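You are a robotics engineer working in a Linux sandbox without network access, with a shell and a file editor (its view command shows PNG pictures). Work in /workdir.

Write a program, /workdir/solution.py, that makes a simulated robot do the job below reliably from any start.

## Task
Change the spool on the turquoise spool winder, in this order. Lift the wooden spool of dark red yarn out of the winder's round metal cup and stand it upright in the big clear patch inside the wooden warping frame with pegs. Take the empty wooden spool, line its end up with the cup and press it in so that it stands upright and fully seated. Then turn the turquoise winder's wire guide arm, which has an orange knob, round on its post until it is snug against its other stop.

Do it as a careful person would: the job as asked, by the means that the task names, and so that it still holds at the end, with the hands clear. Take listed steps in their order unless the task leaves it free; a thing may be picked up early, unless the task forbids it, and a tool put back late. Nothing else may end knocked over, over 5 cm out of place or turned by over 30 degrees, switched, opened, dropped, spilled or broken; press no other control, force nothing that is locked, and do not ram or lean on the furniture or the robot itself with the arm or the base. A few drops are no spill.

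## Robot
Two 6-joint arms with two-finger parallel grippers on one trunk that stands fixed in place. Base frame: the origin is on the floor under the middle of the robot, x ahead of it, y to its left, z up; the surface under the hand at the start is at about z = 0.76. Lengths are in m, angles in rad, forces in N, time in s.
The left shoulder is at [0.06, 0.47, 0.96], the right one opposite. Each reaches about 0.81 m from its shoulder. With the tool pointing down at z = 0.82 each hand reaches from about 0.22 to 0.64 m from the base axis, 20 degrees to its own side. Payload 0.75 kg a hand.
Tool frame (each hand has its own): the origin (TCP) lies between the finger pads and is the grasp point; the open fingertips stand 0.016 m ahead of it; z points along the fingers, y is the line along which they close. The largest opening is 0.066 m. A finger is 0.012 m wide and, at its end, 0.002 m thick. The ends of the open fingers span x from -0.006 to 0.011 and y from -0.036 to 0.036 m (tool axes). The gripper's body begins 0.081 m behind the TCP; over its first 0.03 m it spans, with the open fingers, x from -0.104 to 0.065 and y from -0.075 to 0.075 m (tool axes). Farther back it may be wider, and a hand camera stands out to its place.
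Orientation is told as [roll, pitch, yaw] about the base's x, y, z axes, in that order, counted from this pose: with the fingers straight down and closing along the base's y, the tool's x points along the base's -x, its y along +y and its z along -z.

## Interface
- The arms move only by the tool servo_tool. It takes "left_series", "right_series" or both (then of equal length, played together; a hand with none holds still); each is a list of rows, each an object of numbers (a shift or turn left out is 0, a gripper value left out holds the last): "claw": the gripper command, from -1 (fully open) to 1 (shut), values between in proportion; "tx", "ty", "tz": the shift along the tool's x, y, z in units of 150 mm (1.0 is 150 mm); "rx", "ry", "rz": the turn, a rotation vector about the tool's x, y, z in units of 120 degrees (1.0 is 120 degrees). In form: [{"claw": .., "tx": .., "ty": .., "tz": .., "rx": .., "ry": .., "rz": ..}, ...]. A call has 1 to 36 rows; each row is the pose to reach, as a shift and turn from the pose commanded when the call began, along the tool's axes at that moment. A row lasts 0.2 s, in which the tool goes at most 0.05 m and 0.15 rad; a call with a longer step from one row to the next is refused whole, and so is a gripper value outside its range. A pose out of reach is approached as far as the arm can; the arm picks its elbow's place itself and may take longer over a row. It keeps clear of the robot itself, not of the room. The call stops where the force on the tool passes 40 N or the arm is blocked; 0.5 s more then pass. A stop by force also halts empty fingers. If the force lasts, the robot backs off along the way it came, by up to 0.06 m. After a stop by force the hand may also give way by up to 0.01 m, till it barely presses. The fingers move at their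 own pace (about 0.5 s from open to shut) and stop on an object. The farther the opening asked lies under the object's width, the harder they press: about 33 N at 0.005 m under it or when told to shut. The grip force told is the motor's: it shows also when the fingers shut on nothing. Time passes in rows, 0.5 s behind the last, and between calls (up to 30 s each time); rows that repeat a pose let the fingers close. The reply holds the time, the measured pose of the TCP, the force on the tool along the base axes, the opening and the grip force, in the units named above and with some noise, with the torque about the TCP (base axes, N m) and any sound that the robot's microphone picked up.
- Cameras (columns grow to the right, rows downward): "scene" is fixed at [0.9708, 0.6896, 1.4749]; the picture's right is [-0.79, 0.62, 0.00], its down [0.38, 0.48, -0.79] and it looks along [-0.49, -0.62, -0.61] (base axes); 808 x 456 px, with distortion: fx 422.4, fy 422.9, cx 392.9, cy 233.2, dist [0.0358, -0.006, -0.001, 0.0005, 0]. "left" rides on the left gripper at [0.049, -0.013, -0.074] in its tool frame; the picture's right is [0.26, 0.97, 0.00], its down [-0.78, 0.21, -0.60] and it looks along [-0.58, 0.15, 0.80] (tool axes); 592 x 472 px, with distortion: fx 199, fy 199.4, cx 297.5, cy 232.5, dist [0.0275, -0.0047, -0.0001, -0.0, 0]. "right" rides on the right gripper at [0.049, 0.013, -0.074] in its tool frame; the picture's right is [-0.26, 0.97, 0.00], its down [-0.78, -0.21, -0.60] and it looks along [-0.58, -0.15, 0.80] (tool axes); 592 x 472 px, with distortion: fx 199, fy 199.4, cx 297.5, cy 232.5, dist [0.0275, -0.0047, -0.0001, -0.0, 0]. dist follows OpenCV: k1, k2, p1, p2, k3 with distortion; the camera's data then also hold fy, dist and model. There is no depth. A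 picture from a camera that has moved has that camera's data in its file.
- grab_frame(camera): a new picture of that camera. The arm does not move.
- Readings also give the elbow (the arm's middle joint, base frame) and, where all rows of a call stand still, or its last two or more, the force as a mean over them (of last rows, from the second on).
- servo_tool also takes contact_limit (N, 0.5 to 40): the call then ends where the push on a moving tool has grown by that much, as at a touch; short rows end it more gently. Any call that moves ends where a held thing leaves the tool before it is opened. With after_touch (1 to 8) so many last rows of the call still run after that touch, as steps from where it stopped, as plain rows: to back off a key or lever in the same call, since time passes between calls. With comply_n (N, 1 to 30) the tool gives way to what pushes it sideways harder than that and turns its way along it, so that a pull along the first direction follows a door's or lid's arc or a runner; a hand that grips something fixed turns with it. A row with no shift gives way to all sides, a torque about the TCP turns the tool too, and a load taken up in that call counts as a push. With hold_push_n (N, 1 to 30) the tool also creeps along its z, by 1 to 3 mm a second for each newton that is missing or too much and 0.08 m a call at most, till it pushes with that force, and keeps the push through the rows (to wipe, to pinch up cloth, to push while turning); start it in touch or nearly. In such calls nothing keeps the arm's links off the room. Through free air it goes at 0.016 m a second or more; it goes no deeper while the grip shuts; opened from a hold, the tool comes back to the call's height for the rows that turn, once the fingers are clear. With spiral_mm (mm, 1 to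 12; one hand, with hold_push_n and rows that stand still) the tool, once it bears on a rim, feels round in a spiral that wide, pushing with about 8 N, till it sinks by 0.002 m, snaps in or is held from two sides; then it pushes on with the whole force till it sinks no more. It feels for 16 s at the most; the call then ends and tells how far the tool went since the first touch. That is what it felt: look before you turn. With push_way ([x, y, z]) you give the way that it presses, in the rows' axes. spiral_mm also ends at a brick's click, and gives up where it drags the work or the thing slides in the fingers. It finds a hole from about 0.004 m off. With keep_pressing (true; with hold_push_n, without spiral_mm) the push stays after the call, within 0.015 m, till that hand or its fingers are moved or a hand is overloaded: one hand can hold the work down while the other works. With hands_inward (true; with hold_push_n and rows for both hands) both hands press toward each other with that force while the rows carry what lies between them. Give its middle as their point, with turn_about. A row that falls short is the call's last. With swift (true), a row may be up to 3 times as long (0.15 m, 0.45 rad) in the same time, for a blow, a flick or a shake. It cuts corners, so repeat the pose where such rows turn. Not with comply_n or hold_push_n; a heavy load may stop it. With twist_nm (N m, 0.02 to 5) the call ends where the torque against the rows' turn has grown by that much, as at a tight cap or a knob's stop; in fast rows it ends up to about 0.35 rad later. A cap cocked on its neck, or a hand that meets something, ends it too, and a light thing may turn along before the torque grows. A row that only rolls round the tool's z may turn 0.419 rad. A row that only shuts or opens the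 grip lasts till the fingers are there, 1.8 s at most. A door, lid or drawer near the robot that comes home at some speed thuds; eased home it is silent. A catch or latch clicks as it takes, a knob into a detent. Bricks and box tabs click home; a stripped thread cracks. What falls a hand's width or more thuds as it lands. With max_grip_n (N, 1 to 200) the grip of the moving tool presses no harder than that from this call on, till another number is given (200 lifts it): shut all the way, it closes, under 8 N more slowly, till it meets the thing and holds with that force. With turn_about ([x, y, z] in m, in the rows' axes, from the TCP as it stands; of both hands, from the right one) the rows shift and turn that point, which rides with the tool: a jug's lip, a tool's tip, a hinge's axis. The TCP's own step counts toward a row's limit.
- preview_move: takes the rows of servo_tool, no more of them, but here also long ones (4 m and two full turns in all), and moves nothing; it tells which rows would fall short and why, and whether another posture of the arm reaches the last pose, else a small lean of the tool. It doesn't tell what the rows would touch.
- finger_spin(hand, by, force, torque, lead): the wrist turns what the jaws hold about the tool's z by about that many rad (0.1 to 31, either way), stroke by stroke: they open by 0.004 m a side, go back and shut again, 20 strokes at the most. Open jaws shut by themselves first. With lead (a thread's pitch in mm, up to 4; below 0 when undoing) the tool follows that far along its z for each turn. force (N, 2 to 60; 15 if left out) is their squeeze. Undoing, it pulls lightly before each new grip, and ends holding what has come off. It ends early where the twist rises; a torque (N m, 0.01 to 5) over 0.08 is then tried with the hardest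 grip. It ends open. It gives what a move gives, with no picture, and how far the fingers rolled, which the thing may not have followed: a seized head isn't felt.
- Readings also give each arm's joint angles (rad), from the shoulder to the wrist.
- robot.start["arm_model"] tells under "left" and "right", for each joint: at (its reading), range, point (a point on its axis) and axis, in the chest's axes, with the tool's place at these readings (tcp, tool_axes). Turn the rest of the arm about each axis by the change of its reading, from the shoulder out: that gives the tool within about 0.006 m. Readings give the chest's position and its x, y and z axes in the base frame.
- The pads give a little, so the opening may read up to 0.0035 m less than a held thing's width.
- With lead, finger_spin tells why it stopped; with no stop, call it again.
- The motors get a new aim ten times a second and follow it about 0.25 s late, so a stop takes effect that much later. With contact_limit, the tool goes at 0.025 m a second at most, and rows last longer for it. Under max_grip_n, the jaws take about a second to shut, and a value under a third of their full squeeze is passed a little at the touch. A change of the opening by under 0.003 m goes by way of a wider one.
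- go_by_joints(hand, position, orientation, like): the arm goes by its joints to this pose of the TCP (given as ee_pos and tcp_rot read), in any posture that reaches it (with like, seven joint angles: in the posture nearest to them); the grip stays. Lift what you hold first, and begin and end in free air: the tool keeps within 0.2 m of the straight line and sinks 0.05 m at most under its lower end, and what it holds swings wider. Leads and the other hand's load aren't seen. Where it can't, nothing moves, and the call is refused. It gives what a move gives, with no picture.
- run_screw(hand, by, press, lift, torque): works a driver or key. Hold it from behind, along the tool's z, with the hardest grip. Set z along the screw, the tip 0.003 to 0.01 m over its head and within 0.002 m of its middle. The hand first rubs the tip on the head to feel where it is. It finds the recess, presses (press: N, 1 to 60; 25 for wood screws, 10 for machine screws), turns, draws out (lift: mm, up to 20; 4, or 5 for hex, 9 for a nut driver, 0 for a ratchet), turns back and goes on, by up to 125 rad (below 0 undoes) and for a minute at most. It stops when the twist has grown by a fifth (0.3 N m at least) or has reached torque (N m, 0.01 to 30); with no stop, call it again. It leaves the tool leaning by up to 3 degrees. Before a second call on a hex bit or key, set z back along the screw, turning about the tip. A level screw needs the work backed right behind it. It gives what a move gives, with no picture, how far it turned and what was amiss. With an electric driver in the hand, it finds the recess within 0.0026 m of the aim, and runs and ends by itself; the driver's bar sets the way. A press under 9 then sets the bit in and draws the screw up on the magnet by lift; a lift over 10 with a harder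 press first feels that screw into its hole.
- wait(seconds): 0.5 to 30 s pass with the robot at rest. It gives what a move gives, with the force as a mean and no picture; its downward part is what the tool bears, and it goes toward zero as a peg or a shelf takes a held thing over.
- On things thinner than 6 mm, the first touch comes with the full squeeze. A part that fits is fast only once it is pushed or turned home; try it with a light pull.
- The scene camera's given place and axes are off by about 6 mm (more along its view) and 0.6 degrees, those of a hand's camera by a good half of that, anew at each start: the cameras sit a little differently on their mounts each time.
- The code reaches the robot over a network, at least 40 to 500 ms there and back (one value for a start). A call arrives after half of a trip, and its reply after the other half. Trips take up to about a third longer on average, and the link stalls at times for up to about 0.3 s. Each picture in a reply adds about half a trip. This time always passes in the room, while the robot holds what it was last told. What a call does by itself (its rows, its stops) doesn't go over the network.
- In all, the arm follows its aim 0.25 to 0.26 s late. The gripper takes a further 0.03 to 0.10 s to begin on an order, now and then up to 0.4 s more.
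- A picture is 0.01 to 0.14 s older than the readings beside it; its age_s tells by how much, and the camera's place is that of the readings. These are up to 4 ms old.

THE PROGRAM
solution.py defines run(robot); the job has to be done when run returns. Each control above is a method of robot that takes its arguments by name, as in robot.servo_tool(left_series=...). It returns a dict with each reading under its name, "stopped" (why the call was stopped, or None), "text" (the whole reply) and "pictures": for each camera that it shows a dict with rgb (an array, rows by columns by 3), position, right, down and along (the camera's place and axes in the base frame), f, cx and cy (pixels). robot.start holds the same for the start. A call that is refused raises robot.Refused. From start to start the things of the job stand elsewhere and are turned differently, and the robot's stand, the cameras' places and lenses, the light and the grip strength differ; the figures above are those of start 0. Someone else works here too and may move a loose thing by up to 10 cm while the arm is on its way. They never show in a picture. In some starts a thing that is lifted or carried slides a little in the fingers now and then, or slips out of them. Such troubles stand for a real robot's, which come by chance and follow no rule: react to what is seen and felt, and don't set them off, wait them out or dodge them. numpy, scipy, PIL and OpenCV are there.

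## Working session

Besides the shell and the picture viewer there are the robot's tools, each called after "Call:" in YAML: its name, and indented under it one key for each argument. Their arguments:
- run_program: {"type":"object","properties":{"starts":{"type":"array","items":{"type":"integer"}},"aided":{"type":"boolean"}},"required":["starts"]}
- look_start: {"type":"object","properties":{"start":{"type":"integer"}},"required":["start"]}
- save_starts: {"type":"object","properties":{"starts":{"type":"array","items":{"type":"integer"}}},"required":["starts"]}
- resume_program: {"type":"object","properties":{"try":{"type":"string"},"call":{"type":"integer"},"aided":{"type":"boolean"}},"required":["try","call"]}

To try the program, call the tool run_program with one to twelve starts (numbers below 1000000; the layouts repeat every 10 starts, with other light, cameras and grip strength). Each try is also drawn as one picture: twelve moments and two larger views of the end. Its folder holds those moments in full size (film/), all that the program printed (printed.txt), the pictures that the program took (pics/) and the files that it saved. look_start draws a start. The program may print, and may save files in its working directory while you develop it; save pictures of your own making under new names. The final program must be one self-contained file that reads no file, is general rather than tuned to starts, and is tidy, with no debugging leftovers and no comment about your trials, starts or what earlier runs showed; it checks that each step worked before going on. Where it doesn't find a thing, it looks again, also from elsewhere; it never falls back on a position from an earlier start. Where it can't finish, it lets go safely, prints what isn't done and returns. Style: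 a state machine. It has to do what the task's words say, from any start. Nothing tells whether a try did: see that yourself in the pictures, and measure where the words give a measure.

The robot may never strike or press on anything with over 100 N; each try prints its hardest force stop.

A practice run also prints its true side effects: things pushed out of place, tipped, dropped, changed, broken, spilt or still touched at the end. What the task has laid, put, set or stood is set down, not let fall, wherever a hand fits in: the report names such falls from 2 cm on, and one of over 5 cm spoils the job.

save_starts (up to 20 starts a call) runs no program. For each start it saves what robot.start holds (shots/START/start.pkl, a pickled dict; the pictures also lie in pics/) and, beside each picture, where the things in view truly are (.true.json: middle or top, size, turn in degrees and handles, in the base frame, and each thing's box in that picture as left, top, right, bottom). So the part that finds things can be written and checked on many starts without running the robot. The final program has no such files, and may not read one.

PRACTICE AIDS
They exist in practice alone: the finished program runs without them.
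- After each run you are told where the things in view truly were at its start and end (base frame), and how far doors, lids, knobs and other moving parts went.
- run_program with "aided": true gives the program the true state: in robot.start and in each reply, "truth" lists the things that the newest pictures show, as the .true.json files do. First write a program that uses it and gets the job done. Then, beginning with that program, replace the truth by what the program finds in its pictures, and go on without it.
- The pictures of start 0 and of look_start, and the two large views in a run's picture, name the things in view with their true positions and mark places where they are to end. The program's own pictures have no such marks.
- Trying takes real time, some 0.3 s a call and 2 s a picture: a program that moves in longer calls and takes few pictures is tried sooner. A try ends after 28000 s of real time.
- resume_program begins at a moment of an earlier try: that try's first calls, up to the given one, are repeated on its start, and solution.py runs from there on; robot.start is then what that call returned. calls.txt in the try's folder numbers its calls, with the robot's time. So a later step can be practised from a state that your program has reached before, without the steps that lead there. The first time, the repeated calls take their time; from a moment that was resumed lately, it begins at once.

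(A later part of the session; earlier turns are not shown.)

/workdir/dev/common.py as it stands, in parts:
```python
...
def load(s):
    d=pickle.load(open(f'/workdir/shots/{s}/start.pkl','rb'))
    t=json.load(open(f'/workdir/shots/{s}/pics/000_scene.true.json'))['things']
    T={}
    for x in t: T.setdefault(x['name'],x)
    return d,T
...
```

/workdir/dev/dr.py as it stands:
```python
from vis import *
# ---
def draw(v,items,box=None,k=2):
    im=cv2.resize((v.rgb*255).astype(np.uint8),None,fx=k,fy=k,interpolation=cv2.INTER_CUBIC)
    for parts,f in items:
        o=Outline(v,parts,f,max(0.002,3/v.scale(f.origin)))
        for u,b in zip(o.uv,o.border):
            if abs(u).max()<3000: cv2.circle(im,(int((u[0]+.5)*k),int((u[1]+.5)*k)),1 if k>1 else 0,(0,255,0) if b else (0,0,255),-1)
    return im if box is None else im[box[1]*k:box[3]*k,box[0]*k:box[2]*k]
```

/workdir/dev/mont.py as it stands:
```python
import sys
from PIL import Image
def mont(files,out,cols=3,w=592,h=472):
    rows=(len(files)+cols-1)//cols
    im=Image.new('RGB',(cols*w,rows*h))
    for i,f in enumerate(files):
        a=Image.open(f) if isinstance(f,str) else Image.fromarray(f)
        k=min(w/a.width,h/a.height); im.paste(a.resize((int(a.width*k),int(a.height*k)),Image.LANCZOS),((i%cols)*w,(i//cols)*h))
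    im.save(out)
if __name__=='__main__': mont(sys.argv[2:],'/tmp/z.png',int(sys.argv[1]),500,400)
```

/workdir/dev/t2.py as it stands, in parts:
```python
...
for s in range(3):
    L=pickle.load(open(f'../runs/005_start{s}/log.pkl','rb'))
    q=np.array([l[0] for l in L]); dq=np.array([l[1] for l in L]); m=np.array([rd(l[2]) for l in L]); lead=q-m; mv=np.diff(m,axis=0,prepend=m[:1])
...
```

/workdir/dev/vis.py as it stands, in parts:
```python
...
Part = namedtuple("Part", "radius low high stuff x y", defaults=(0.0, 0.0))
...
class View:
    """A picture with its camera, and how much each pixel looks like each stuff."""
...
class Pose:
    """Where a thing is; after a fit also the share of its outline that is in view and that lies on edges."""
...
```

```bash
cd /workdir/dev; export OMP_NUM_THREADS=1; cat > show.py <<'E'
import sys,glob,pickle
from dr import *
from mont import mont
def rundir(run):
    run,_,s=str(run).partition('.'); return glob.glob('/workdir/runs/%03d_start%s'%(int(run),s or '*'))[0]
def loadlog(run): return pickle.load(open(rundir(run)+'/log.pkl','rb'))
def mkview(e):
    v=View(e['pic']); v.eye,v.axes=e['eye'],e['axes']; v.open=np.unpackbits(e['open'])[:v.open.size].reshape(v.open.shape).astype(np.float32)
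    if e['tool']: v.tool=Pose(*e['tool'])
    return v
if __name__=='__main__':
    out=[]
    for a in sys.argv[1:]:
        run,_,ids=a.partition(':'); L=loadlog(run)
        for i in ([int(x) for x in ids.split(',')] if ids else [i for i,e in enumerate(L) if e['tool']]):
            e=L[i]; parts=[Part(*p) for p in e['parts']]
            im=draw(mkview(e),[(parts,Pose(*e['fit']))],((130,0,470,255) if len(parts)<5 else (60,0,540,360)) if e['tool'] else None).copy()
            cv2.putText(im,'%s:%d m%.2f'%(run,i,e['fit'][2]),(5,im.shape[0]-10),0,im.shape[0]/450,(255,255,0),2); out.append(im)
    c=2 if len(out)<=4 else 3 if len(out)<=6 else 4 if len(out)<=16 else 6
    w=min(600,1560//c); mont(out,'/tmp/z.png',min(c,len(out)),w,w*3//4)
E
awk '/STATE find_spool/{n++} n>=3' ../runs/011_start7/trace.txt | sed '/reach_guide/,$d' | sed 's/miss.*F \[[^]]*\]//' | grep -v "^HOLD" | cut -c1-110 | head -64
```

```text
STATE find_spool cpu 12
fit 36 v17 3 wood [713.5 264.4 760. ] [0. 0. 57.3] m0.87 s1.00
l go t105.0 [293.9 517. 1098.1 0.1 -0.2]  w66.1/0 
fit 37 v18 3 wood [388.8 210.3 760. ] [-0. 0. 57.3] m1.00 s1.00
fit 38 v18 3 wood [388.9 210.4 760. ] [-0. 0. 57.3] m1.00 s1.00
fit 39 v18 3 wood [464.8 252.6 760. ] [-0. 0. 57.3] m0.19 s1.00
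fit 40 v18 3 wood [713.5 264.4 760. ] [0. 0. 57.3] m0.87 s1.00
l go t111.3 [319.5 261.2 961.9 29.9 0.1]  w66.1/0 e[387 219 811]/0
fit 41 v19 3 wood [385. 226.1 756.8] [0.3 -0.3 57.3] m0.95 s1.00
STATE take_spool cpu 14
l go t115.2 [373.6 233.3 906.1 44. -2.2]  w66.1/0 e[470 184 811]/0
fit 42 v20 3 wood [370.8 228.9 776. ] [15.5 2.6 55.1] m0.20 s0.82
take_spool: the spool isn't where it was
STATE regroup cpu 14
l rest t117.8 [374. 233. 906.6 44.1 -2.1] F [-3 2 -3] w66.1/0 e[470 184 811]/0
l go t121.0 [375.7 233.3 977.1 44.3 -2. ]  w66.1/0 e[470 184 811]/0
STATE find_spool cpu 14
l go t124.0 [316.4 273.4 958.3 30. -0.3]  w66.1/0 e[470 184 811]/0
fit 43 v21 3 wood [388.2 231.1 728.5] [11.8 0.8 56.1] m0.16 s1.00
fit 44 v21 3 wood [461.7 193.6 760. ] [0. -0. 57.3] m0.75 s1.00
fit 45 v21 3 wood [674.1 -232.6 760. ] [0. -0. 57.3] m0.35 s0.62
fit 46 v21 3 wood [696.1 -259.7 760. ] [0. -0. 57.3] m0.33 s0.70
fit 47 v21 3 wood [696.1 -259.7 760. ] [0. -0. 57.3] m0.33 s0.70
fit 48 v21 3 wood [723.1 461.4 760. ] [0. -0. 57.3] m0.29 s0.77
fit 49 v21 3 wood [759.3 -194.4 760. ] [0. -0. 57.3] m0.27 s1.00
fit 50 v21 3 wood [881.8 -131.2 760. ] [0. 0. 57.3] m0.35 s1.00
STATE take_spool cpu 15
l go t129.5 [450.4 200.9 910. 44.2 -2. ]  w66.1/0 f[712 272 812]/1 e[470 184 811]/0
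fit 51 v22 3 wood [466.7 191.1 758.4] [0.7 -0.7 57.3] m0.85 s0.82
l go t133.1 [475. 187.2 857.8 50.7 -1.3]  w66.1/0 f[712 272 812]/1 e[470 184 811]/0
fit 52 v23 3 wood [468.8 189.6 759. ] [-1.1 0.2 57.3] m0.64 s0.70
l go t136.1 [473.8 186.3 858. 50.9 -1.7]  w66.1/0 f[712 272 812]/1 e[470 184 811]/0
l rest t137.9 [474.2 187.1 857.8 50.8 -1.6] F [-1 3 0] w53.2/32 f[712 272 812]/1 e[471 184 812]/0
fit 53 v24 3 wood [468.4 191. 757. ] [1.8 -1.1 57.3] m0.74 s0.82
fit 54 v24 3 wood [468.4 191. 756.9] [1.8 -1.1 57.3] m0.74 s0.82
l go t142.0 [473.2 186.8 889.3 50.5 -1.9]  w53.2/32 f[712 272 812]/1 e[470 185 843]/0
STATE seat_spool cpu 15
fit 55 v25 3 wood [464.7 192.5 790.5] [4. -2.1 57.1] m0.58 s0.80
fit 56 v25 3 wood [464.7 192.5 790.5] [4. -2.1 57.1] m0.58 s0.80
l go t148.7 [347.6 -107.1 989.5 55.2 -1.7]  w53.2/33 e[346 -110 942]/4
fit 57 v26 3 wood [348.9 -103.8 890.6] [0.1 0.3 57.3] m0.61 s0.80
fit 58 v26 3 wood [348.9 -103.8 890.6] [0.1 0.3 57.3] m0.61 s0.80
fit 59 v26 5 grey [436.6 -125.8 830.1] [-0. 0. 0.2] m0.58 s0.14
l go t153.0 [428.9 -124.5 973.4 54.7 -1.3]  w53.2/33 e[428 -127 926]/4
fit 60 v27 3 wood [430.4 -120.1 874.8] [-0.2 -0.1 57.3] m0.64 s0.79
fit 61 v27 3 wood [430.4 -120.1 874.8] [-0.2 -0.1 57.3] m0.64 s0.79
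l go t156.3 [432.4 -126.1 953.4 54.8 -1.9]  w53.2/33 e[431 -129 906]/4
l go t158.4 [431. -126.4 953.9 54.6 -1.8]  w53.2/33 e[429 -129 907]/4
l go t160.6 [430.9 -126.4 948.2 54.5 -1.8]  w53.2/33 e[429 -129 901]/4
l go t162.7 [431.8 -127.9 946.8 55.2 -1.8]  w53.2/33 e[430 -130 900]/4
l go t164.9 [432.4 -128.3 947. 56. -2. ]  w53.2/33 e[431 -131 900]/4
TAP [4.4 -0.4 13.4]
l go t167.2 [432. -129.2 951.5 55.9 -1.9]  w53.2/33 e[430 -132 904]/4
fit 62 v28 3 wood [433.8 -124.9 852.7] [-0.8 0.5 57.3] m0.67 s0.78
fit 63 v28 3 wood [433.9 -124.9 852.7] [-0.8 0.5 57.3] m0.67 s0.78
l go t170.2 [433.1 -125.6 952.9 54.8 -2.3]  w53.2/33 e[431 -128 906]/3
l go t172.3 [432.5 -128.5 957.5 55.5 -2.8]  w53.2/33 e[430 -131 910]/4
l go t174.5 [430.8 -127.3 956. 54.8 -2.4]  w53.2/33 e[429 -129 909]/3
l go t176.7 [432.3 -126.8 951.9 54.8 -2.3]  w53.2/33 e[430 -129 905]/3
l go t178.8 [430.3 -128.8 953.3 55.2 -2.6]  w53.2/32 e[428 -131 906]/3
l go t181.0 [431.9 -126.9 955.4 55. -2.3]  w53.2/33 e[430 -129 908]/3
l go t183.1 [432.1 -127.2 947.8 54.9 -2.3]  w53.2/32 e[430 -129 901]/3
l go t185.4 [431.4 -126.3 943.7 54.7 -2.5]  w53.2/33 e[429 -128 897]/2
l go t187.5 [431.4 -126.8 936.9 54.7 -2.5]  w53.2/33 e[428 -128 890]/2
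```

```bash
cd /workdir/dev && wc -l *.py && cat vis.py
```

```text
  242 arm.py
  124 arm_old.py
   31 base0.py
    4 build.py
   36 cal.py
   24 common.py
   57 dbg.py
    9 dr.py
   17 ex.py
  100 find.py
   16 g1.py
   25 g2.py
   15 g3.py
   15 g4.py
   23 g5.py
   37 g6.py
   32 g7.py
  303 job.py
  128 job_old.py
   13 kin.py
   10 mont.py
   20 show.py
   16 t1.py
   22 t2.py
    7 t3.py
    9 t4.py
   18 t5.py
   11 t6.py
    9 t7.py
   44 t8.py
  348 vis.py
 1765 total
"""Changes the spool on the turquoise winder: red spool into the frame, empty spool into the cup, guide arm in."""
from collections import Counter, namedtuple

import cv2
import numpy as np
from scipy.optimize import least_squares
from scipy.spatial.transform import Rotation as Rot

UP = np.array([0.0, 0.0, 1.0])
TABLE = 0.76

# Things are modelled as groups of parallel cylinders, each in the thing's own axes.
Part = namedtuple("Part", "radius low high stuff x y", defaults=(0.0, 0.0))
SPOOL_R, SPOOL_H, HEAD_MIDDLE = 0.029, 0.103, 0.0995
FOOT = Part(0.0288, 0.0005, 0.0145, "wood")
HEAD = Part(0.0288, 0.0968, 0.1027, "wood")
FULL = (FOOT, Part(0.0262, FOOT.high, HEAD.low, "yarn"), HEAD)
EMPTY = (FOOT, Part(0.013, FOOT.high, HEAD.low, "wood"), HEAD)

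# The winder's origin is the middle of its cup's floor.
CUP_FLOOR = 0.076
CUP = Part(0.0357, -0.0078, 0.0138, "grey")
WINDER = (CUP,
          Part(0.0519, -0.0145, -0.0100, "grey", 0.0, 0.1153),
          Part(0.0172, -0.0147, -0.0130, "green", -0.110, -0.040),
          Part(0.0153, -0.0143, -0.0129, "grey", -0.110, 0.025))
POST = np.array([-0.050, -0.105, 0.0])
KNOB = Part(0.0108, 0.0795, 0.100, "orange")
KNOB_ARM, GUIDE_SWING = 0.050, np.radians(75)

# The warping frame's origin is its middle on the table.
FRAME_X, FRAME_Y = 0.225, 0.259
PEG = Part(0.0077, 0.078, 0.1465, "wood")
FRAME = tuple([PEG._replace(x=x, y=y) for x in np.linspace(-FRAME_X, FRAME_X, 6) for y in (-FRAME_Y, FRAME_Y)]
              + [PEG._replace(x=x, y=y) for x in (-FRAME_X, FRAME_X) for y in (-0.118, 0.0, 0.118)])

# Outline of a finger's end in tool axes, y counted from its pad: near edge, tip, far edge.
FINGER = np.array([[[0.0180, 0.0168, -0.0262], [0.0098, 0.0001, 0.0134]],
                   [[0.0108, -0.0007, 0.0132], [-0.0004, -0.0010, 0.0126]],
                   [[-0.0008, -0.0007, 0.0099], [-0.0149, 0.0030, -0.0314]]])

# How far a fit may shift and turn a thing, along and about the base axes.
FREE = (0.03, 0.03, 0.03, 0.2, 0.2, 0.2)
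UPRIGHT = (0.03, 0.03, 0.03, 0.003, 0.003, 0.2)
STANDING = (0.03, 0.03, 0.0003, 0.003, 0.003, 0.2)


def unit(v):
    v = np.asarray(v, float)
    return v / np.maximum(np.linalg.norm(v, axis=-1, keepdims=True), 1e-12)


def angle(a, b):
    return float(np.arccos(np.clip(unit(a) @ unit(b), -1.0, 1.0)))


def turn(rotvec):
    return Rot.from_rotvec(rotvec).as_matrix()


def turn_onto(a, b):
    """The smallest rotation that takes direction a to direction b."""
    return turn(unit(np.cross(a, b)) * angle(a, b))


def heading(yaw):
    return np.stack([np.cos(yaw), np.sin(yaw), 0 * yaw], -1)


def bearing_of(v):
    return float(np.arctan2(v[1], v[0]))


def ramp(x, zero, one):
    return np.clip((x - zero) / (one - zero), 0.0, 1.0)


def lattice(spans, step):
    """Offsets on a grid that reaches the given spans to both sides of zero."""
    axes = [step * np.arange(-round(s / step), round(s / step) + 1) for s in spans]
    return np.stack(np.meshgrid(*axes, indexing="ij"), -1).reshape(-1, len(spans))


def sample(image, uv):
    """Bilinear values of an image at pixel places of any shape."""
    flat = np.clip(uv.reshape(-1, 2), -9, 9999).astype(np.float32)
    count = len(flat)
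    flat = np.concatenate([flat, np.zeros((-count % 1024 or 1024, 2), np.float32)]).reshape(-1, 1024, 2)
    out = cv2.remap(image, flat, None, cv2.INTER_LINEAR, borderMode=cv2.BORDER_REPLICATE)
    return out.reshape((-1,) + image.shape[2:])[:count].reshape(uv.shape[:-1] + image.shape[2:])


class View:
    """A picture with its camera, and how much each pixel looks like each stuff."""

    def __init__(self, picture):
        self.eye = np.array(picture["position"], float)
        self.axes = np.array([picture["right"], picture["down"], picture["along"]], float)
        self.focal = np.array([picture["f"], picture.get("fy", picture["f"])], float)
        self.centre = np.array([picture["cx"], picture["cy"]], float)
        self.dist = np.array(picture.get("dist", np.zeros(5)), float)
        self.rgb = cv2.GaussianBlur(np.asarray(picture["rgb"], np.float32) / 255, (0, 0), 0.7)
        self.size = np.array(self.rgb.shape[1::-1])
        self.open = np.ones(self.rgb.shape[:2], np.float32)
        r, g, b = np.moveaxis(self.rgb, -1, 0)
        top = self.rgb.max(-1) + 0.05
        hue = np.degrees(np.arctan2(np.sqrt(3) * (g - b), 2 * r - g - b))
        warm = (r - b) / top
        stuff = {
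            "wood": ramp(warm, 0.05, 0.30) * ramp(hue, 14, 24) * ramp(hue, 80, 64),
            "yarn": ramp((r - g) / top, 0.15, 0.40) * ramp(hue, 14, 4) * ramp(hue, -45, -30),
            "orange": ramp(warm, 0.15, 0.35) * ramp(hue, 2, 8) * ramp(hue, 32, 25),
            "turquoise": ramp((g - r) / top, 0.05, 0.16) * ramp(np.abs(hue % 360 - 182), 35, 22),
            "green": ramp((g - b) / top, 0.04, 0.2) * ramp(np.abs(hue - 130), 35, 22),
        }
        stuff["grey"] = 1 - np.max(list(stuff.values()), 0)
        self.stuff = {name: like.astype(np.float32) for name, like in stuff.items()}

    def project(self, points):
        """Pixel places of points; those out of the lens's field land far outside the picture."""
        c = (np.asarray(points, float) - self.eye) @ self.axes.T
        depth = np.maximum(c[..., 2], 1e-4)
        x, y = c[..., 0] / depth, c[..., 1] / depth
        k1, k2, p1, p2, k3 = self.dist
        rr = np.minimum(x * x + y * y, 4.5)
        gain = 1 + rr * (k1 + rr * (k2 + rr * k3))
        xs, ys = np.clip(x, -2, 2), np.clip(y, -2, 2)
        u = x * gain + 2 * p1 * xs * ys + p2 * (rr + 2 * xs * xs)
        v = y * gain + 2 * p2 * xs * ys + p1 * (rr + 2 * ys * ys)
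        return np.stack([u, v], -1) * self.focal + self.centre

    def shows(self, uv):
        inside = np.all((uv >= 1) & (uv <= self.size - 2), -1)
        return inside & (sample(self.open, uv) > 0.5)

    def hide(self, points):
        """Leaves out the part of the picture that these points span."""
        hull = cv2.convexHull(np.clip(self.project(points), -3000, 3000).astype(np.int32))
        cv2.fillConvexPoly(self.open, hull, 0)
        cv2.polylines(self.open, [hull], True, 0, 5)

    def scale(self, point):
        """Pixels per metre at a point."""
        return self.focal[0] / max((point - self.eye) @ self.axes[2], 0.03)


class Pose:
    """Where a thing is; after a fit also the share of its outline that is in view and that lies on edges."""

    def __init__(self, origin, axes=np.eye(3), match=0.0, seen=0.0):
        self.origin, self.axes, self.match, self.seen = np.asarray(origin, float), axes, match, seen
        self.axis = axes[:, 2]

    def at(self, height):
        return self.origin + height * self.axis

    def place(self, point):
        return self.origin + np.asarray(point) @ self.axes.T

    def local(self, point):
        return (point - self.origin) @ self.axes

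    def shifted(self, shift):
        return Pose(self.origin + shift, self.axes)

    def carrying(self, other):
        """The outer pose of what lies at other in this pose's axes."""
        return Pose(self.place(other.origin), self.axes @ other.axes, other.match, other.seen)

    def inverse(self):
        return Pose(-self.origin @ self.axes, self.axes.T)


def first_hit(parts, eye, points):
    """Index of the cylinder that the ray from eye to each point meets first, or -1; in the thing's axes."""
    d = points - eye
    a = d[:, 0] ** 2 + d[:, 1] ** 2 + 1e-12
    dz = np.where(np.abs(d[:, 2]) < 1e-9, 1e-9, d[:, 2])
    best, index = np.full(len(d), np.inf), np.full(len(d), -1)
    for i, part in enumerate(parts):
        off = eye[:2] - (part.x, part.y)
        b = d[:, :2] @ off
        disc = b * b - a * (off @ off - part.radius ** 2)
        root = np.sqrt(np.maximum(disc, 0))
        t_low, t_high = (part.low - eye[2]) / dz, (part.high - eye[2]) / dz
        enter = np.maximum((-b - root) / a, np.minimum(t_low, t_high))
        leave = np.minimum((-b + root) / a, np.maximum(t_low, t_high))
        hit = (disc > 0) & (enter < leave) & (enter > 0) & (enter < best)
        best, index = np.where(hit, enter, best), np.where(hit, i, index)
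    return index


def cylinder_edges(part, eye, spacing):
    """Rows of point, direction and way out for the rims and flanks that a cylinder turns to the eye."""
    base = np.array([part.x, part.y, 0.0])
    off = eye - base
    bearing = np.arctan2(off[1], off[0])
    limb = np.arccos(min(1.0, part.radius / (np.hypot(off[0], off[1]) + 1e-9)))
    phi = np.linspace(-np.pi, np.pi, max(12, int(2 * np.pi * part.radius / spacing)), endpoint=False)
    out, near = heading(bearing + phi), np.abs(phi) < limb
    rows = []
    for z, sign in ((part.low, -1), (part.high, 1)):
        rim = np.c_[base + part.radius * out + z * UP, np.cross(UP, out), np.where(near[:, None], sign * UP, out)]
        rows.append(rim[near | (sign * (eye[2] - z) > 0)])
    z = np.arange(part.low + spacing / 2, part.high, spacing)
    for side in (-limb, limb) if limb else ():
        out = heading(np.full(len(z), bearing + side))
        rows.append(np.c_[base + part.radius * out + z[:, None] * UP, 0 * out + UP, out])
    return np.concatenate(rows)


class Outline:
    """Points on the edges that a view shows of a thing, with their outward normals in the picture."""

    def __init__(self, view, parts, pose, spacing):
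        eye = pose.local(view.eye)
        rows = [cylinder_edges(part, eye, spacing) for part in parts]
        part = np.repeat(np.arange(len(parts)), [len(r) for r in rows])
        point, along, away = np.split(np.concatenate(rows), 3, 1)
        across = unit(np.cross(point - eye, along))
        across *= np.sign(np.sum(across * away, 1))[:, None]
        keep = first_hit(parts, eye, point - 0.0007 * across) == part
        outer = first_hit(parts, eye, point + 0.0007 * across)
        names = np.array([p.stuff for p in parts] + [""])
        self.stuff = names[part[keep]]
        self.border = names[outer[keep]] != self.stuff
        self.points = pose.place(point[keep])
        self.uv = view.project(self.points)
        tangent = unit(view.project(pose.place((point + 1e-4 * along)[keep])) - self.uv)
        outward = view.project(pose.place((point + 1e-4 * across)[keep])) - self.uv
        normal = tangent[:, ::-1] * [1, -1]
        self.normal = normal * np.sign(np.sum(normal * outward, 1))[:, None]


def contrast(view, outline, shifts, reach):
    """For each shift of a body, how well its stuffs end at its outline, from -1 to 1."""
    total, count = np.zeros(len(shifts)), np.zeros(len(shifts))
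    for name in set(outline.stuff):
        pick = outline.border & (outline.stuff == name)
        uv = view.project(outline.points[pick] + shifts[:, None])
        step = reach * outline.normal[pick]
        seen = view.shows(uv)
        total += np.sum(seen * (sample(view.stuff[name], uv - step) - sample(view.stuff[name], uv + step)), 1)
        count += seen.sum(1)
    return total / np.maximum(count, 0.6 * outline.border.sum() + 1)


def edge_offsets(view, outline, window):
    """For each outline point, how far along its normal the picture's edge lies, and how clear that is."""
    steps = np.arange(-window - 2.0, window + 2.25, 0.5)
    uv = outline.uv[:, None] + steps[None, :, None] * outline.normal[:, None]
    colour = sample(view.rgb, uv)
    grey = colour.mean(-1, keepdims=True)
    colour = np.concatenate([grey, 2.0 * (colour - grey)], -1)
    like = np.zeros(uv.shape[:2])
    for name in set(outline.stuff):
        like[outline.stuff == name] = sample(view.stuff[name], uv[outline.stuff == name])
    sharp = np.linalg.norm(colour[:, 6:-2] - colour[:, 2:-6], axis=-1)
    inner, outer = like[:, :-8], like[:, 8:]
    fits = np.where(outline.border[:, None], ramp(inner - outer, -0.1, 0.5) * ramp(inner, 0.0, 0.3),
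                    ramp(np.minimum(inner, outer), 0.0, 0.5) * ramp(np.abs(inner - outer), 0.8, 0.4))
    steps = steps[4:-4]
    merit = sharp * fits * view.shows(uv[:, 4:-4])
    best = np.argmax(merit * np.exp(-0.5 * (steps / window) ** 2), 1)
    near = np.abs(steps - steps[best][:, None]) <= 1.5
    peak = np.max(sharp * near, 1, keepdims=True)
    weight = np.maximum(sharp - 0.7 * peak, 0) * near + 1e-12
    clear = ramp(merit[np.arange(len(best)), best], 0.01, 0.07) * view.shows(outline.uv)
    return weight @ steps / weight.sum(1), clear


def refine(view, parts, pose, slack=FREE, first=0.006):
    """Pulls a thing's outline onto the edges; slack tells how far its place and turn may be off."""
    pivot = (parts[0].low + parts[-1].high) / 2 * UP
    middle, axes = pose.place(pivot), pose.axes
    stiff = 4 / np.array(slack) ** 2
    scale = view.scale(middle)
    for window in np.maximum(first * scale * np.array([1, 1, 0.7, 0.5, 0.35, 0.25, 0, 0, 0]), 2.5):
        outline = Outline(view, parts, Pose(middle - axes @ pivot, axes), max(0.0015, 2.5 / scale))
        offset, clear = edge_offsets(view, outline, round(2 * window) / 2)
        trust = clear * np.where(outline.border, 1.0, 0.4 * (window < 4))
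        arm = outline.points - middle
        moves = [e + 0 * arm for e in np.eye(3)] + [np.cross(e, arm) for e in np.eye(3)]
        slope = np.stack([np.sum((view.project(outline.points + 1e-5 * m) - outline.uv) * outline.normal, 1)
                          for m in moves], 1) / 1e-5
        back = np.r_[pose.place(pivot) - middle, Rot.from_matrix(pose.axes @ axes.T).as_rotvec()]
        step = np.zeros(6)
        for width in (0.8, 0.5, 0.3, 0.25):
            w = trust / (1 + ((offset - slope @ step) / (width * window)) ** 2) ** 2
            step = np.linalg.solve(slope.T @ (slope * w[:, None]) + np.diag(stiff),
                                   slope.T @ (w * offset) + stiff * back)
        middle, axes = middle + step[:3], turn(step[3:]) @ axes
    shown = view.shows(outline.uv) & outline.border
    on_edge = shown & (np.abs(offset - slope @ step) < 1.3) & (clear > 0.4)
    return Pose(middle - axes @ pivot, axes, on_edge.sum() / max(shown.sum(), 1),
                shown.sum() / max(outline.border.sum(), 1))


def seek(view, parts, pose, spans, step):
    """How well a thing's outline fits the colours at best within spans of a pose, and where."""
    shifts = lattice(spans, step)
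    scale = view.scale(pose.at(parts[-1].high / 2))
    outline = Outline(view, parts, pose, max(0.004, 4 / scale))
    score = contrast(view, outline, shifts, max(1.5, 0.8 * step * scale))
    return float(score.max()), pose.shifted(shifts[np.argmax(score)])


def best_of(results):
    return max(results, key=lambda result: result[0], default=(-1.0, None))


def comb(view, parts, pose, spans, step):
    """Like seek over a wide stretch of the table, tile by tile since the outline changes with the place."""
    tile = 16 * step
    poses = [pose.shifted(shift) for shift in lattice((spans[0], spans[1], 0), tile)]
    corners = lattice((tile / 2, tile / 2, 0), tile / 2)
    return [seek(view, parts, p, (tile / 2, tile / 2, spans[2]), step) for p in poses
            if view.shows(view.project(p.at(parts[-1].high / 2) + corners)).any()]


def finger_edges(width):
    """Points on the outline of both fingers' ends in tool axes, each with its direction and an inner point."""
    rows = []
    for side in (-1, 1):
        ends = (FINGER + [0, width / 2, 0]) * [1, side, 1]
        for (a, b), count in zip(ends, (14, 8, 14)):
            rows += [(a + t * (b - a), unit(b - a), ends.mean((0, 1))) for t in np.linspace(0.1, 0.9, count)]
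    return np.array(rows).transpose(1, 0, 2)


def mount_error(views, tool, width):
    """How far a hand's camera sits off its place, from the fingers in its views; tool goes with the first."""
    points, along, inner = finger_edges(width)

    def project(places):
        return views[0].project(tool.place(places))

    uv = project(points)
    normal = unit(project(points + 1e-4 * along) - uv)[:, ::-1] * [1, -1]
    normal *= np.sign(np.sum(normal * (uv - project(inner)), 1))[:, None]
    light = np.mean([np.log(view.rgb.max(-1) + 0.05) for view in views], 0)
    best = np.zeros(3)
    for span, step, reach in ((0.009, 0.001, 2.0), (0.0016, 0.0002, 1.0)):
        errors = best + lattice([span] * 3, step)
        uv = project(points - errors[:, None])
        rise = sample(light, uv + reach * normal) - sample(light, uv - reach * normal)
        best = errors[np.argmax(np.mean(np.sqrt(np.maximum(rise, 0)), 1))]
    return best
```

```bash
cd /workdir/dev && cat find.py arm.py
```

```text
from vis import *
# ---
WORKPLACE = Pose([0.55, 0.1, TABLE])
WORKPLACE_SPANS = (0.32, 0.56, 0.0)
GOOD_MATCH = 0.5


def locate(view, parts, guess, span, slack=FREE):
    """A thing within span of a guess, or None if its outline isn't there."""
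    _, pose = seek(view, parts, guess, (span, span, min(span, 0.016)), span / 7)
    fit = refine(view, parts, pose, slack)
    return fit if fit.match > GOOD_MATCH and fit.seen > 0.25 else None


def middle_shows(view, spool, pose):
    """Whether the middle of a spool has the colour that it should: that tells the spools apart."""
    points = np.linspace(FOOT.high, HEAD.low, 20)[:, None] * UP
    uv = view.project(pose.place(points))
    shown = view.shows(uv) & (first_hit(spool, pose.local(view.eye), points) == 1)
    return shown.sum() > 2 and np.mean(sample(view.stuff[spool[1].stuff], uv[shown])) > 0.45


def find_standing(view, spool, near=WORKPLACE, spans=WORKPLACE_SPANS):
    """A spool that stands on the table."""
    fits = [refine(view, spool, pose, STANDING) for score, pose in comb(view, spool, near, spans, 0.005) if score > 0.35]
    match, fit = best_of((fit.match, fit) for fit in fits if fit.seen > 0.6 and middle_shows(view, spool, fit))
    return fit if match > 0.6 else None


def knob_at(swing):
    """The guide arm's knob as a part of the winder, the arm being swung in from its outer stop."""
    x, y, _ = POST + KNOB_ARM * heading(swing)
    return KNOB._replace(x=x, y=y)


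def winder_with(spool, swing=0.0):
    return WINDER + (knob_at(swing),) + spool


def guide_swing(view, winder, spool):
    """How well the knob shows and how far the guide arm is swung in."""
    scores = []
    for swing in np.radians(np.arange(-20.0, 96.0)):
        outline = Outline(view, spool + (knob_at(swing),), winder, 0.002)
        outline.border &= outline.stuff == "orange"
        scores.append((contrast(view, outline, np.zeros((1, 3)), 1.5)[0], swing))
    return best_of(scores)


def find_winder(view):
    """The winder, by the red spool in its cup and by the keys, plate and knob around it."""
    score, spool = best_of(comb(view, FULL[1:], WORKPLACE.shifted(CUP_FLOOR * UP), WORKPLACE_SPANS, 0.005))
    if score < 0.35:
        return None
    around = winder_with(())[1:]
    scores = []
    for yaw in np.radians(np.arange(-180, 180, 2)):
        pose = Pose(spool.origin, turn(yaw * UP))
        scores.append((np.mean([seek(view, (part,), pose, (0.004, 0.004, 0), 0.002)[0] for part in around]), pose))
    score, pose = best_of(scores)
    return refine(view, winder_with(FULL), pose, STANDING) if score > 0.3 else None


def find_frame(view):
    """The warping frame, where most of its pegs fall on what looks like pegs."""
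    near, span, step = WORKPLACE.place([0.25, 0.1, 0.0]), 0.3, 0.005
    reach = span + np.hypot(FRAME_X, FRAME_Y)
    tiles = int(np.ceil(reach / (16 * step)))
    cells = step * np.stack(np.meshgrid(np.arange(16), np.arange(16), [0]), -1).reshape(-1, 3)
    corner = np.r_[near[:2] - 16 * step * tiles, TABLE]
    pegs = np.zeros((32 * tiles, 32 * tiles), np.float32)
    for row, column in np.ndindex(2 * tiles, 2 * tiles):
        pose = Pose(corner + step * np.array([16 * column + 8, 16 * row + 8, 0]))
        outline = Outline(view, (PEG,), pose, 0.006)
        score = contrast(view, outline, cells - [8 * step, 8 * step, 0], max(1.5, step * view.scale(pose.at(0.1))))
        pegs[16 * row:16 * row + 16, 16 * column:16 * column + 16] = score.reshape(16, 16)
    pegs = cv2.dilate(np.maximum(pegs, 0), np.ones((3, 3), np.uint8))
    middles = near + lattice((span, span, 0), step)
    layout = np.array([(peg.x, peg.y, 0.0) for peg in FRAME])
    scores = []
    for yaw in np.radians(np.arange(-90, 90)):
        score = sample(pegs, (middles[:, None] + layout @ turn(yaw * UP).T - corner)[..., :2] / step).mean(1)
        scores.append((score.max(), Pose(middles[np.argmax(score)], turn(yaw * UP))))
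    score, pose = best_of(scores)
    return pose if score > 0.2 else None


def frame_corners(frame):
    return [frame.place([x * (FRAME_X - 0.134), y * (FRAME_Y - 0.139), 0.0]) for x in (-1, 1) for y in (-1, 1)]


def clutter(views, spot):
    """How much the room over a spot looks like white yarn cones in all views at once, from 0 to 1."""
    points = spot + 0.05 * UP + lattice((0.06, 0.07, 0.04), 0.01)
    white = []
    for view in views:
        light, uv = cv2.erode(view.rgb.min(-1), np.ones((3, 3), np.uint8)), view.project(points)
        level = ramp(sample(light, uv) / np.percentile(light, 97), 0.3, 0.7)
        white.append(np.where(view.shows(uv), level, 1.0))
    return float(np.mean(np.min(white, 0)))
from vis import *
# ---
# A stance is a hand's place, its tilt from straight down away from the shoulder, and its roll, all as read.
# It needs five joints only: waist, shoulder, elbow, wrist and roll. The forearm stays untwisted.
SHOULDER = {"left": np.array([0.06, 0.47, 0.96]), "right": np.array([0.06, -0.47, 0.96])}
LINKS = np.array([0.3059, 0.3000, 0.1997])
EASY_REACH = 0.576
STIFFNESS = np.array([43.0, 230.0, 230.0, 37.0, 10.0])
FINGERS_DOWN = np.diag([-1.0, 1.0, -1.0])
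OPENING = 0.066
OPEN, SHUT = -1.0, 1.0


class Trouble(Exception):
    """A step hasn't worked."""


def stance(point, tilt=0.0, roll=0.0):
    return np.r_[point, tilt, roll]


def up_in_tool(tilt):
    """Where up is, in the axes of a tool that has this tilt and closes level."""
    return np.array([-np.sin(tilt), 0.0, -np.cos(tilt)])


def claw_for(width):
    return 1 - 2 * width / OPENING


def step_between(a, b):
    """Shift and rotation vector from pose a to pose b, in the axes of a."""
    return a.local(b.origin), Rot.from_matrix(a.axes.T @ b.axes).as_rotvec()


def camera_of(view):
    return Pose(view.eye, Rot.from_matrix(view.axes.T).as_matrix())


class Arm:
    """One arm with its camera. It leads its soft joints by their sag and friction, and learns their offsets."""

    def __init__(self, robot, side):
        self.robot, self.side, self.shoulder = robot, side, SHOULDER[side]
        self.reply = robot.start
        self.command = None
        self.trim = np.zeros((2, 5))
        self.offsets = np.zeros(6)
        picture = robot.start["pictures"].get(side) or robot.grab_frame(camera=side)["pictures"][side]
        self.given_mount = self.mount = self.reading.inverse().carrying(camera_of(View(picture)))

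    @property
    def reading(self):
        axes = Rot.from_euler("xyz", self.reply[self.side + "_tcp_rot"]).as_matrix() @ FINGERS_DOWN
        return Pose(self.reply[self.side + "_ee_pos"], axes)

    @property
    def stance(self):
        return self.stance_of(self.reading)

    @property
    def pose(self):
        return self.truly(self.reading)

    @property
    def width(self):
        return self.reply[self.side + "_grip_width"]

    def outward(self, point):
        return heading(bearing_of(point[:3] - self.shoulder))

    def stance_of(self, read):
        axes = turn(-bearing_of(read.origin - self.shoulder) * UP) @ read.axes
        return stance(read.origin, np.arctan2(axes[0, 2], -axes[2, 2]), np.arctan2(axes[1, 0], axes[1, 1]))

    def wrist(self, goal):
        """How far out and up from the shoulder the wrist is in a stance."""
        offset = goal[:3] - self.shoulder
        return np.hypot(*offset[:2]) - LINKS[2] * np.sin(goal[3]), offset[2] + LINKS[2] * np.cos(goal[3])

    def joints(self, goal):
        (out, up), (upper, fore, _) = self.wrist(goal), LINKS
        bend = np.arccos(np.clip((out ** 2 + up ** 2 - upper ** 2 - fore ** 2) / (2 * upper * fore), -0.97, 0.97))
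        lift = np.arctan2(up, out) + np.arctan2(fore * np.sin(bend), upper + fore * np.cos(bend))
        return np.array([bearing_of(goal[:3] - self.shoulder), lift, -bend, goal[3] - np.pi / 2 - lift + bend, goal[4]])

    def tool(self, joints, twist=0.0):
        origin, axes = self.shoulder, turn(joints[0] * UP)
        for length, bend, spin in zip(LINKS, joints[1:4], (0.0, twist, joints[4])):
            axes = axes @ turn([0, -bend, 0]) @ turn([spin, 0, 0])
            origin = origin + length * axes[:, 0]
        return Pose(origin, axes @ turn([0, np.pi / 2, 0]))

    def error(self, goal):
        """Where the joints' offsets put the tool in a stance, in the axes of the tool as read."""
        joints = self.joints(goal)
        return self.tool(joints).inverse().carrying(self.tool(joints + self.offsets[:5], self.offsets[5]))

    def truly(self, read):
        return read.carrying(self.error(self.stance_of(read)))

    def reachable(self, goal):
        """The stance, drawn in as far as it takes to keep the elbow bent."""
        out, up = self.wrist(goal)
        excess = out - np.sqrt(max(EASY_REACH ** 2 - up ** 2, 0.01))
        return goal - stance(max(excess, 0.0) * self.outward(goal))

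    def bringing(self, point, tilt, roll, inner=np.zeros(3)):
        """The stance with this tilt and roll that truly brings an inner point of the tool to a point."""
        goal = stance(point, tilt, roll)
        for _ in range(5):
            goal[:3] = point - self.tool(self.joints(goal)).axes @ self.error(goal).place(inner)
        return goal

    def putting(self, point, up, inner, flattest=np.pi):
        """Like bringing, with the tool's direction up upright as far as the reach and the flattest tilt allow."""
        goal = stance(point, np.arccos(-up[2]))
        for _ in range(3):
            x, y, z = self.error(goal).axes @ up
            goal = self.bringing(point, min(np.arccos(-z), flattest), np.arctan2(y, -x), inner)
        for tilt in goal[3] + np.radians(np.arange(0.5, 15.0, 0.5)):
            if np.hypot(*self.wrist(goal)) < EASY_REACH:
                return goal
            goal = self.bringing(point, tilt, goal[4], inner)
        raise Trouble("the place is out of reach")

    def lead(self, goal, way):
        """How far each joint's command must be ahead for it to go this way (from -1 to 1; at 0 it rests)."""
        stretch = np.hypot(*(goal[:2] - self.shoulder[:2])) - 0.5
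        sag = np.array([0.0, 0.019 + 0.056 * stretch, 0.0075, 0.003, 0.0])
        friction = np.array([0.0026, 0.0185 + 0.029 * stretch, 0.007, 0.005, 0.008])
        down, up = self.trim
        return sag + (up + down) / 2 + way * np.maximum(friction + (up - down) / 2, 0)

    def anchor(self):
        """Gives the arm a command that is known, at the place where it stands."""
        command = self.joints(self.stance) + self.lead(self.stance, 0.0)
        tool, like = self.tool(command), list(self.reply[self.side + "_joint angles"])
        like[4] = 0.0
        self.reply = self.robot.go_by_joints(
            hand=self.side, position=tool.origin.tolist(), like=like,
            orientation=Rot.from_matrix(tool.axes @ FINGERS_DOWN).as_euler("xyz").tolist())
        if self.reply["stopped"]:
            raise Trouble(self.reply["stopped"])
        self.command = command

    def send(self, commands, claw=None, **options):
        """Plays joint commands one after the other, in rows as short as the robot asks."""
        if self.command is None:
            self.anchor()
        path = [self.command]
        for command in commands:
            shift, spin = step_between(self.tool(path[-1]), self.tool(command))
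            count = int(max(np.linalg.norm(shift) / 0.045, np.linalg.norm(spin) / 0.135)) + 1
            path += list(np.linspace(path[-1], command, count + 1)[1:])
        for first in range(1, len(path), 36):
            rows = []
            for command in path[first:first + 36]:
                shift, spin = step_between(self.tool(self.command), self.tool(command))
                values = np.r_[shift / 0.15, spin / np.radians(120), [] if claw is None else claw]
                rows.append(dict(zip(("tx", "ty", "tz", "rx", "ry", "rz", "claw"), values.tolist())))
            self.reply = self.robot.servo_tool(**{self.side + "_series": rows}, **options)
            self.command = command
            if self.reply["stopped"] or "out of reach" in self.reply["text"]:
                self.command = None
                raise Trouble(self.reply["stopped"] or "the arm fell short")

    def go(self, *goals, pace=0.03, free=True, **options):
        """Moves through stances along straight lines; where it ends in free air, the miss trims the lead."""
        path = [self.stance]
        for goal in goals:
            change = goal - path[-1]
            count = int(max(np.linalg.norm(change[:3]) / pace, np.abs(change[3:]).max() / 0.1)) + 1
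            path += list(np.linspace(path[-1], goal, count + 1)[1:])
        path[-1:] = [path[-2] + share * (goal - path[-2]) for share in (0.4, 0.7, 0.9, 1.0)]
        joints = np.array([self.joints(goal) for goal in path])
        moves = np.diff(joints, axis=0)
        moves[-4:] = moves[-4:].sum(0)
        ways = np.clip(moves / 0.001, -1, 1)
        commands = [q + self.lead(goal, way) for q, goal, way in zip(joints[1:], path[1:], ways)]
        self.send(commands + [commands[-1], joints[-1] + self.lead(goal, 0.0)], **options)
        if free:
            miss = np.clip(joints[-1] - self.joints(self.stance), -0.008, 0.008)
            self.trim = np.clip(self.trim + 0.25 * miss * [ways[-1] == -1, ways[-1] == 1], -0.015, 0.015)

    def settle(self, goal, within=0.0015, pace=0.015):
        """Goes to a stance and corrects till the tool is that near to it."""
        for _ in range(6):
            self.go(goal, pace=pace)
            if np.linalg.norm((goal - self.stance) * [1, 1, 0.5, 0.08, 0.06]) < within:
                break

    def travel(self, goal, height, **options):
        """Goes to a stance by way of a height that clears everything."""
        over = [self.reachable(end + stance(max(height - end[2], 0.0) * UP)) for end in (self.stance, goal)]
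        self.go(*over, goal, **options)

    def rest(self, rows=1, **options):
        """Stays where it is without pushing."""
        self.send([self.joints(self.stance) + self.lead(self.stance, 0.0)] * rows, **options)

    def press(self, force):
        """Pushes on what the hand touches with about this force, and keeps pushing."""
        joints = self.joints(self.stance)
        torque = np.array([self.tool(joints + step).origin - self.tool(joints).origin
                           for step in 1e-5 * np.eye(5)]) @ force / 1e-5
        lead = self.lead(self.stance, np.sign(torque) * [0, 1, 0, 0, 0])
        self.send([joints + lead + share * torque / STIFFNESS for share in (0.25, 0.5, 0.75, 1, 1)])

    def look(self, fingers_hide=True):
        """A picture of this hand's camera, placed by the true tool pose."""
        view = View(self.robot.grab_frame(camera=self.side)["pictures"][self.side])
        view.read = camera_of(view).carrying(self.given_mount.inverse())
        view.tool = self.truly(view.read)
        camera = view.tool.carrying(self.mount)
        view.eye, view.axes = camera.origin, camera.axes.T
        corners = np.r_[FINGER.reshape(-1, 3), [[-0.022, 0.005, -0.06], [0.022, 0.025, -0.045], [0.0, 0.03, -0.06]]]
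        for side in (-1, 1) if fingers_hide else ():
            view.hide(view.tool.place((corners + [0, self.width / 2, 0]) * [1, side, 1]))
        return view

    def calibrate(self, sightings, height):
        """Learns the camera's place and the joints' offsets from views of one upright thing with its fits.

        Gives the thing's pose, whose height is known, and how far off it the worst fit still lies."""
        views = [view for view, _ in sightings]
        eye = self.mount.origin + mount_error(views, views[0].tool, self.width)
        seen = [camera_of(view).inverse().carrying(fit) for view, fit in sightings]
        spread = np.r_[np.radians([0.01, 1.0, 1.0, 3.0, 4.0, 4.0, 0.3, 0.3, 0.3]), 0.1, 0.1, 0.3]
        first = sightings[0][1]

        def adopt(unknowns):
            self.offsets, spin, (x, y, yaw) = np.split(unknowns * spread, (6, 9))
            self.mount = Pose(eye, turn(spin) @ self.given_mount.axes)
            thing = Pose(np.r_[first.origin[:2] + (x, y), height], turn((bearing_of(first.axes[:, 0]) + yaw) * UP))
            misses = [np.r_[step_between(thing, self.truly(view.read).carrying(self.mount).carrying(fit))]
                      for view, fit in zip(views, seen)]
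            return thing, np.array(misses) * [1, 1, 1, 0.2, 0.2, 0.2]

        best = least_squares(lambda unknowns: np.r_[adopt(unknowns)[1].ravel() / 0.0008, unknowns], np.zeros(12))
        thing, misses = adopt(best.x)
        return thing, np.abs(misses).max()
```

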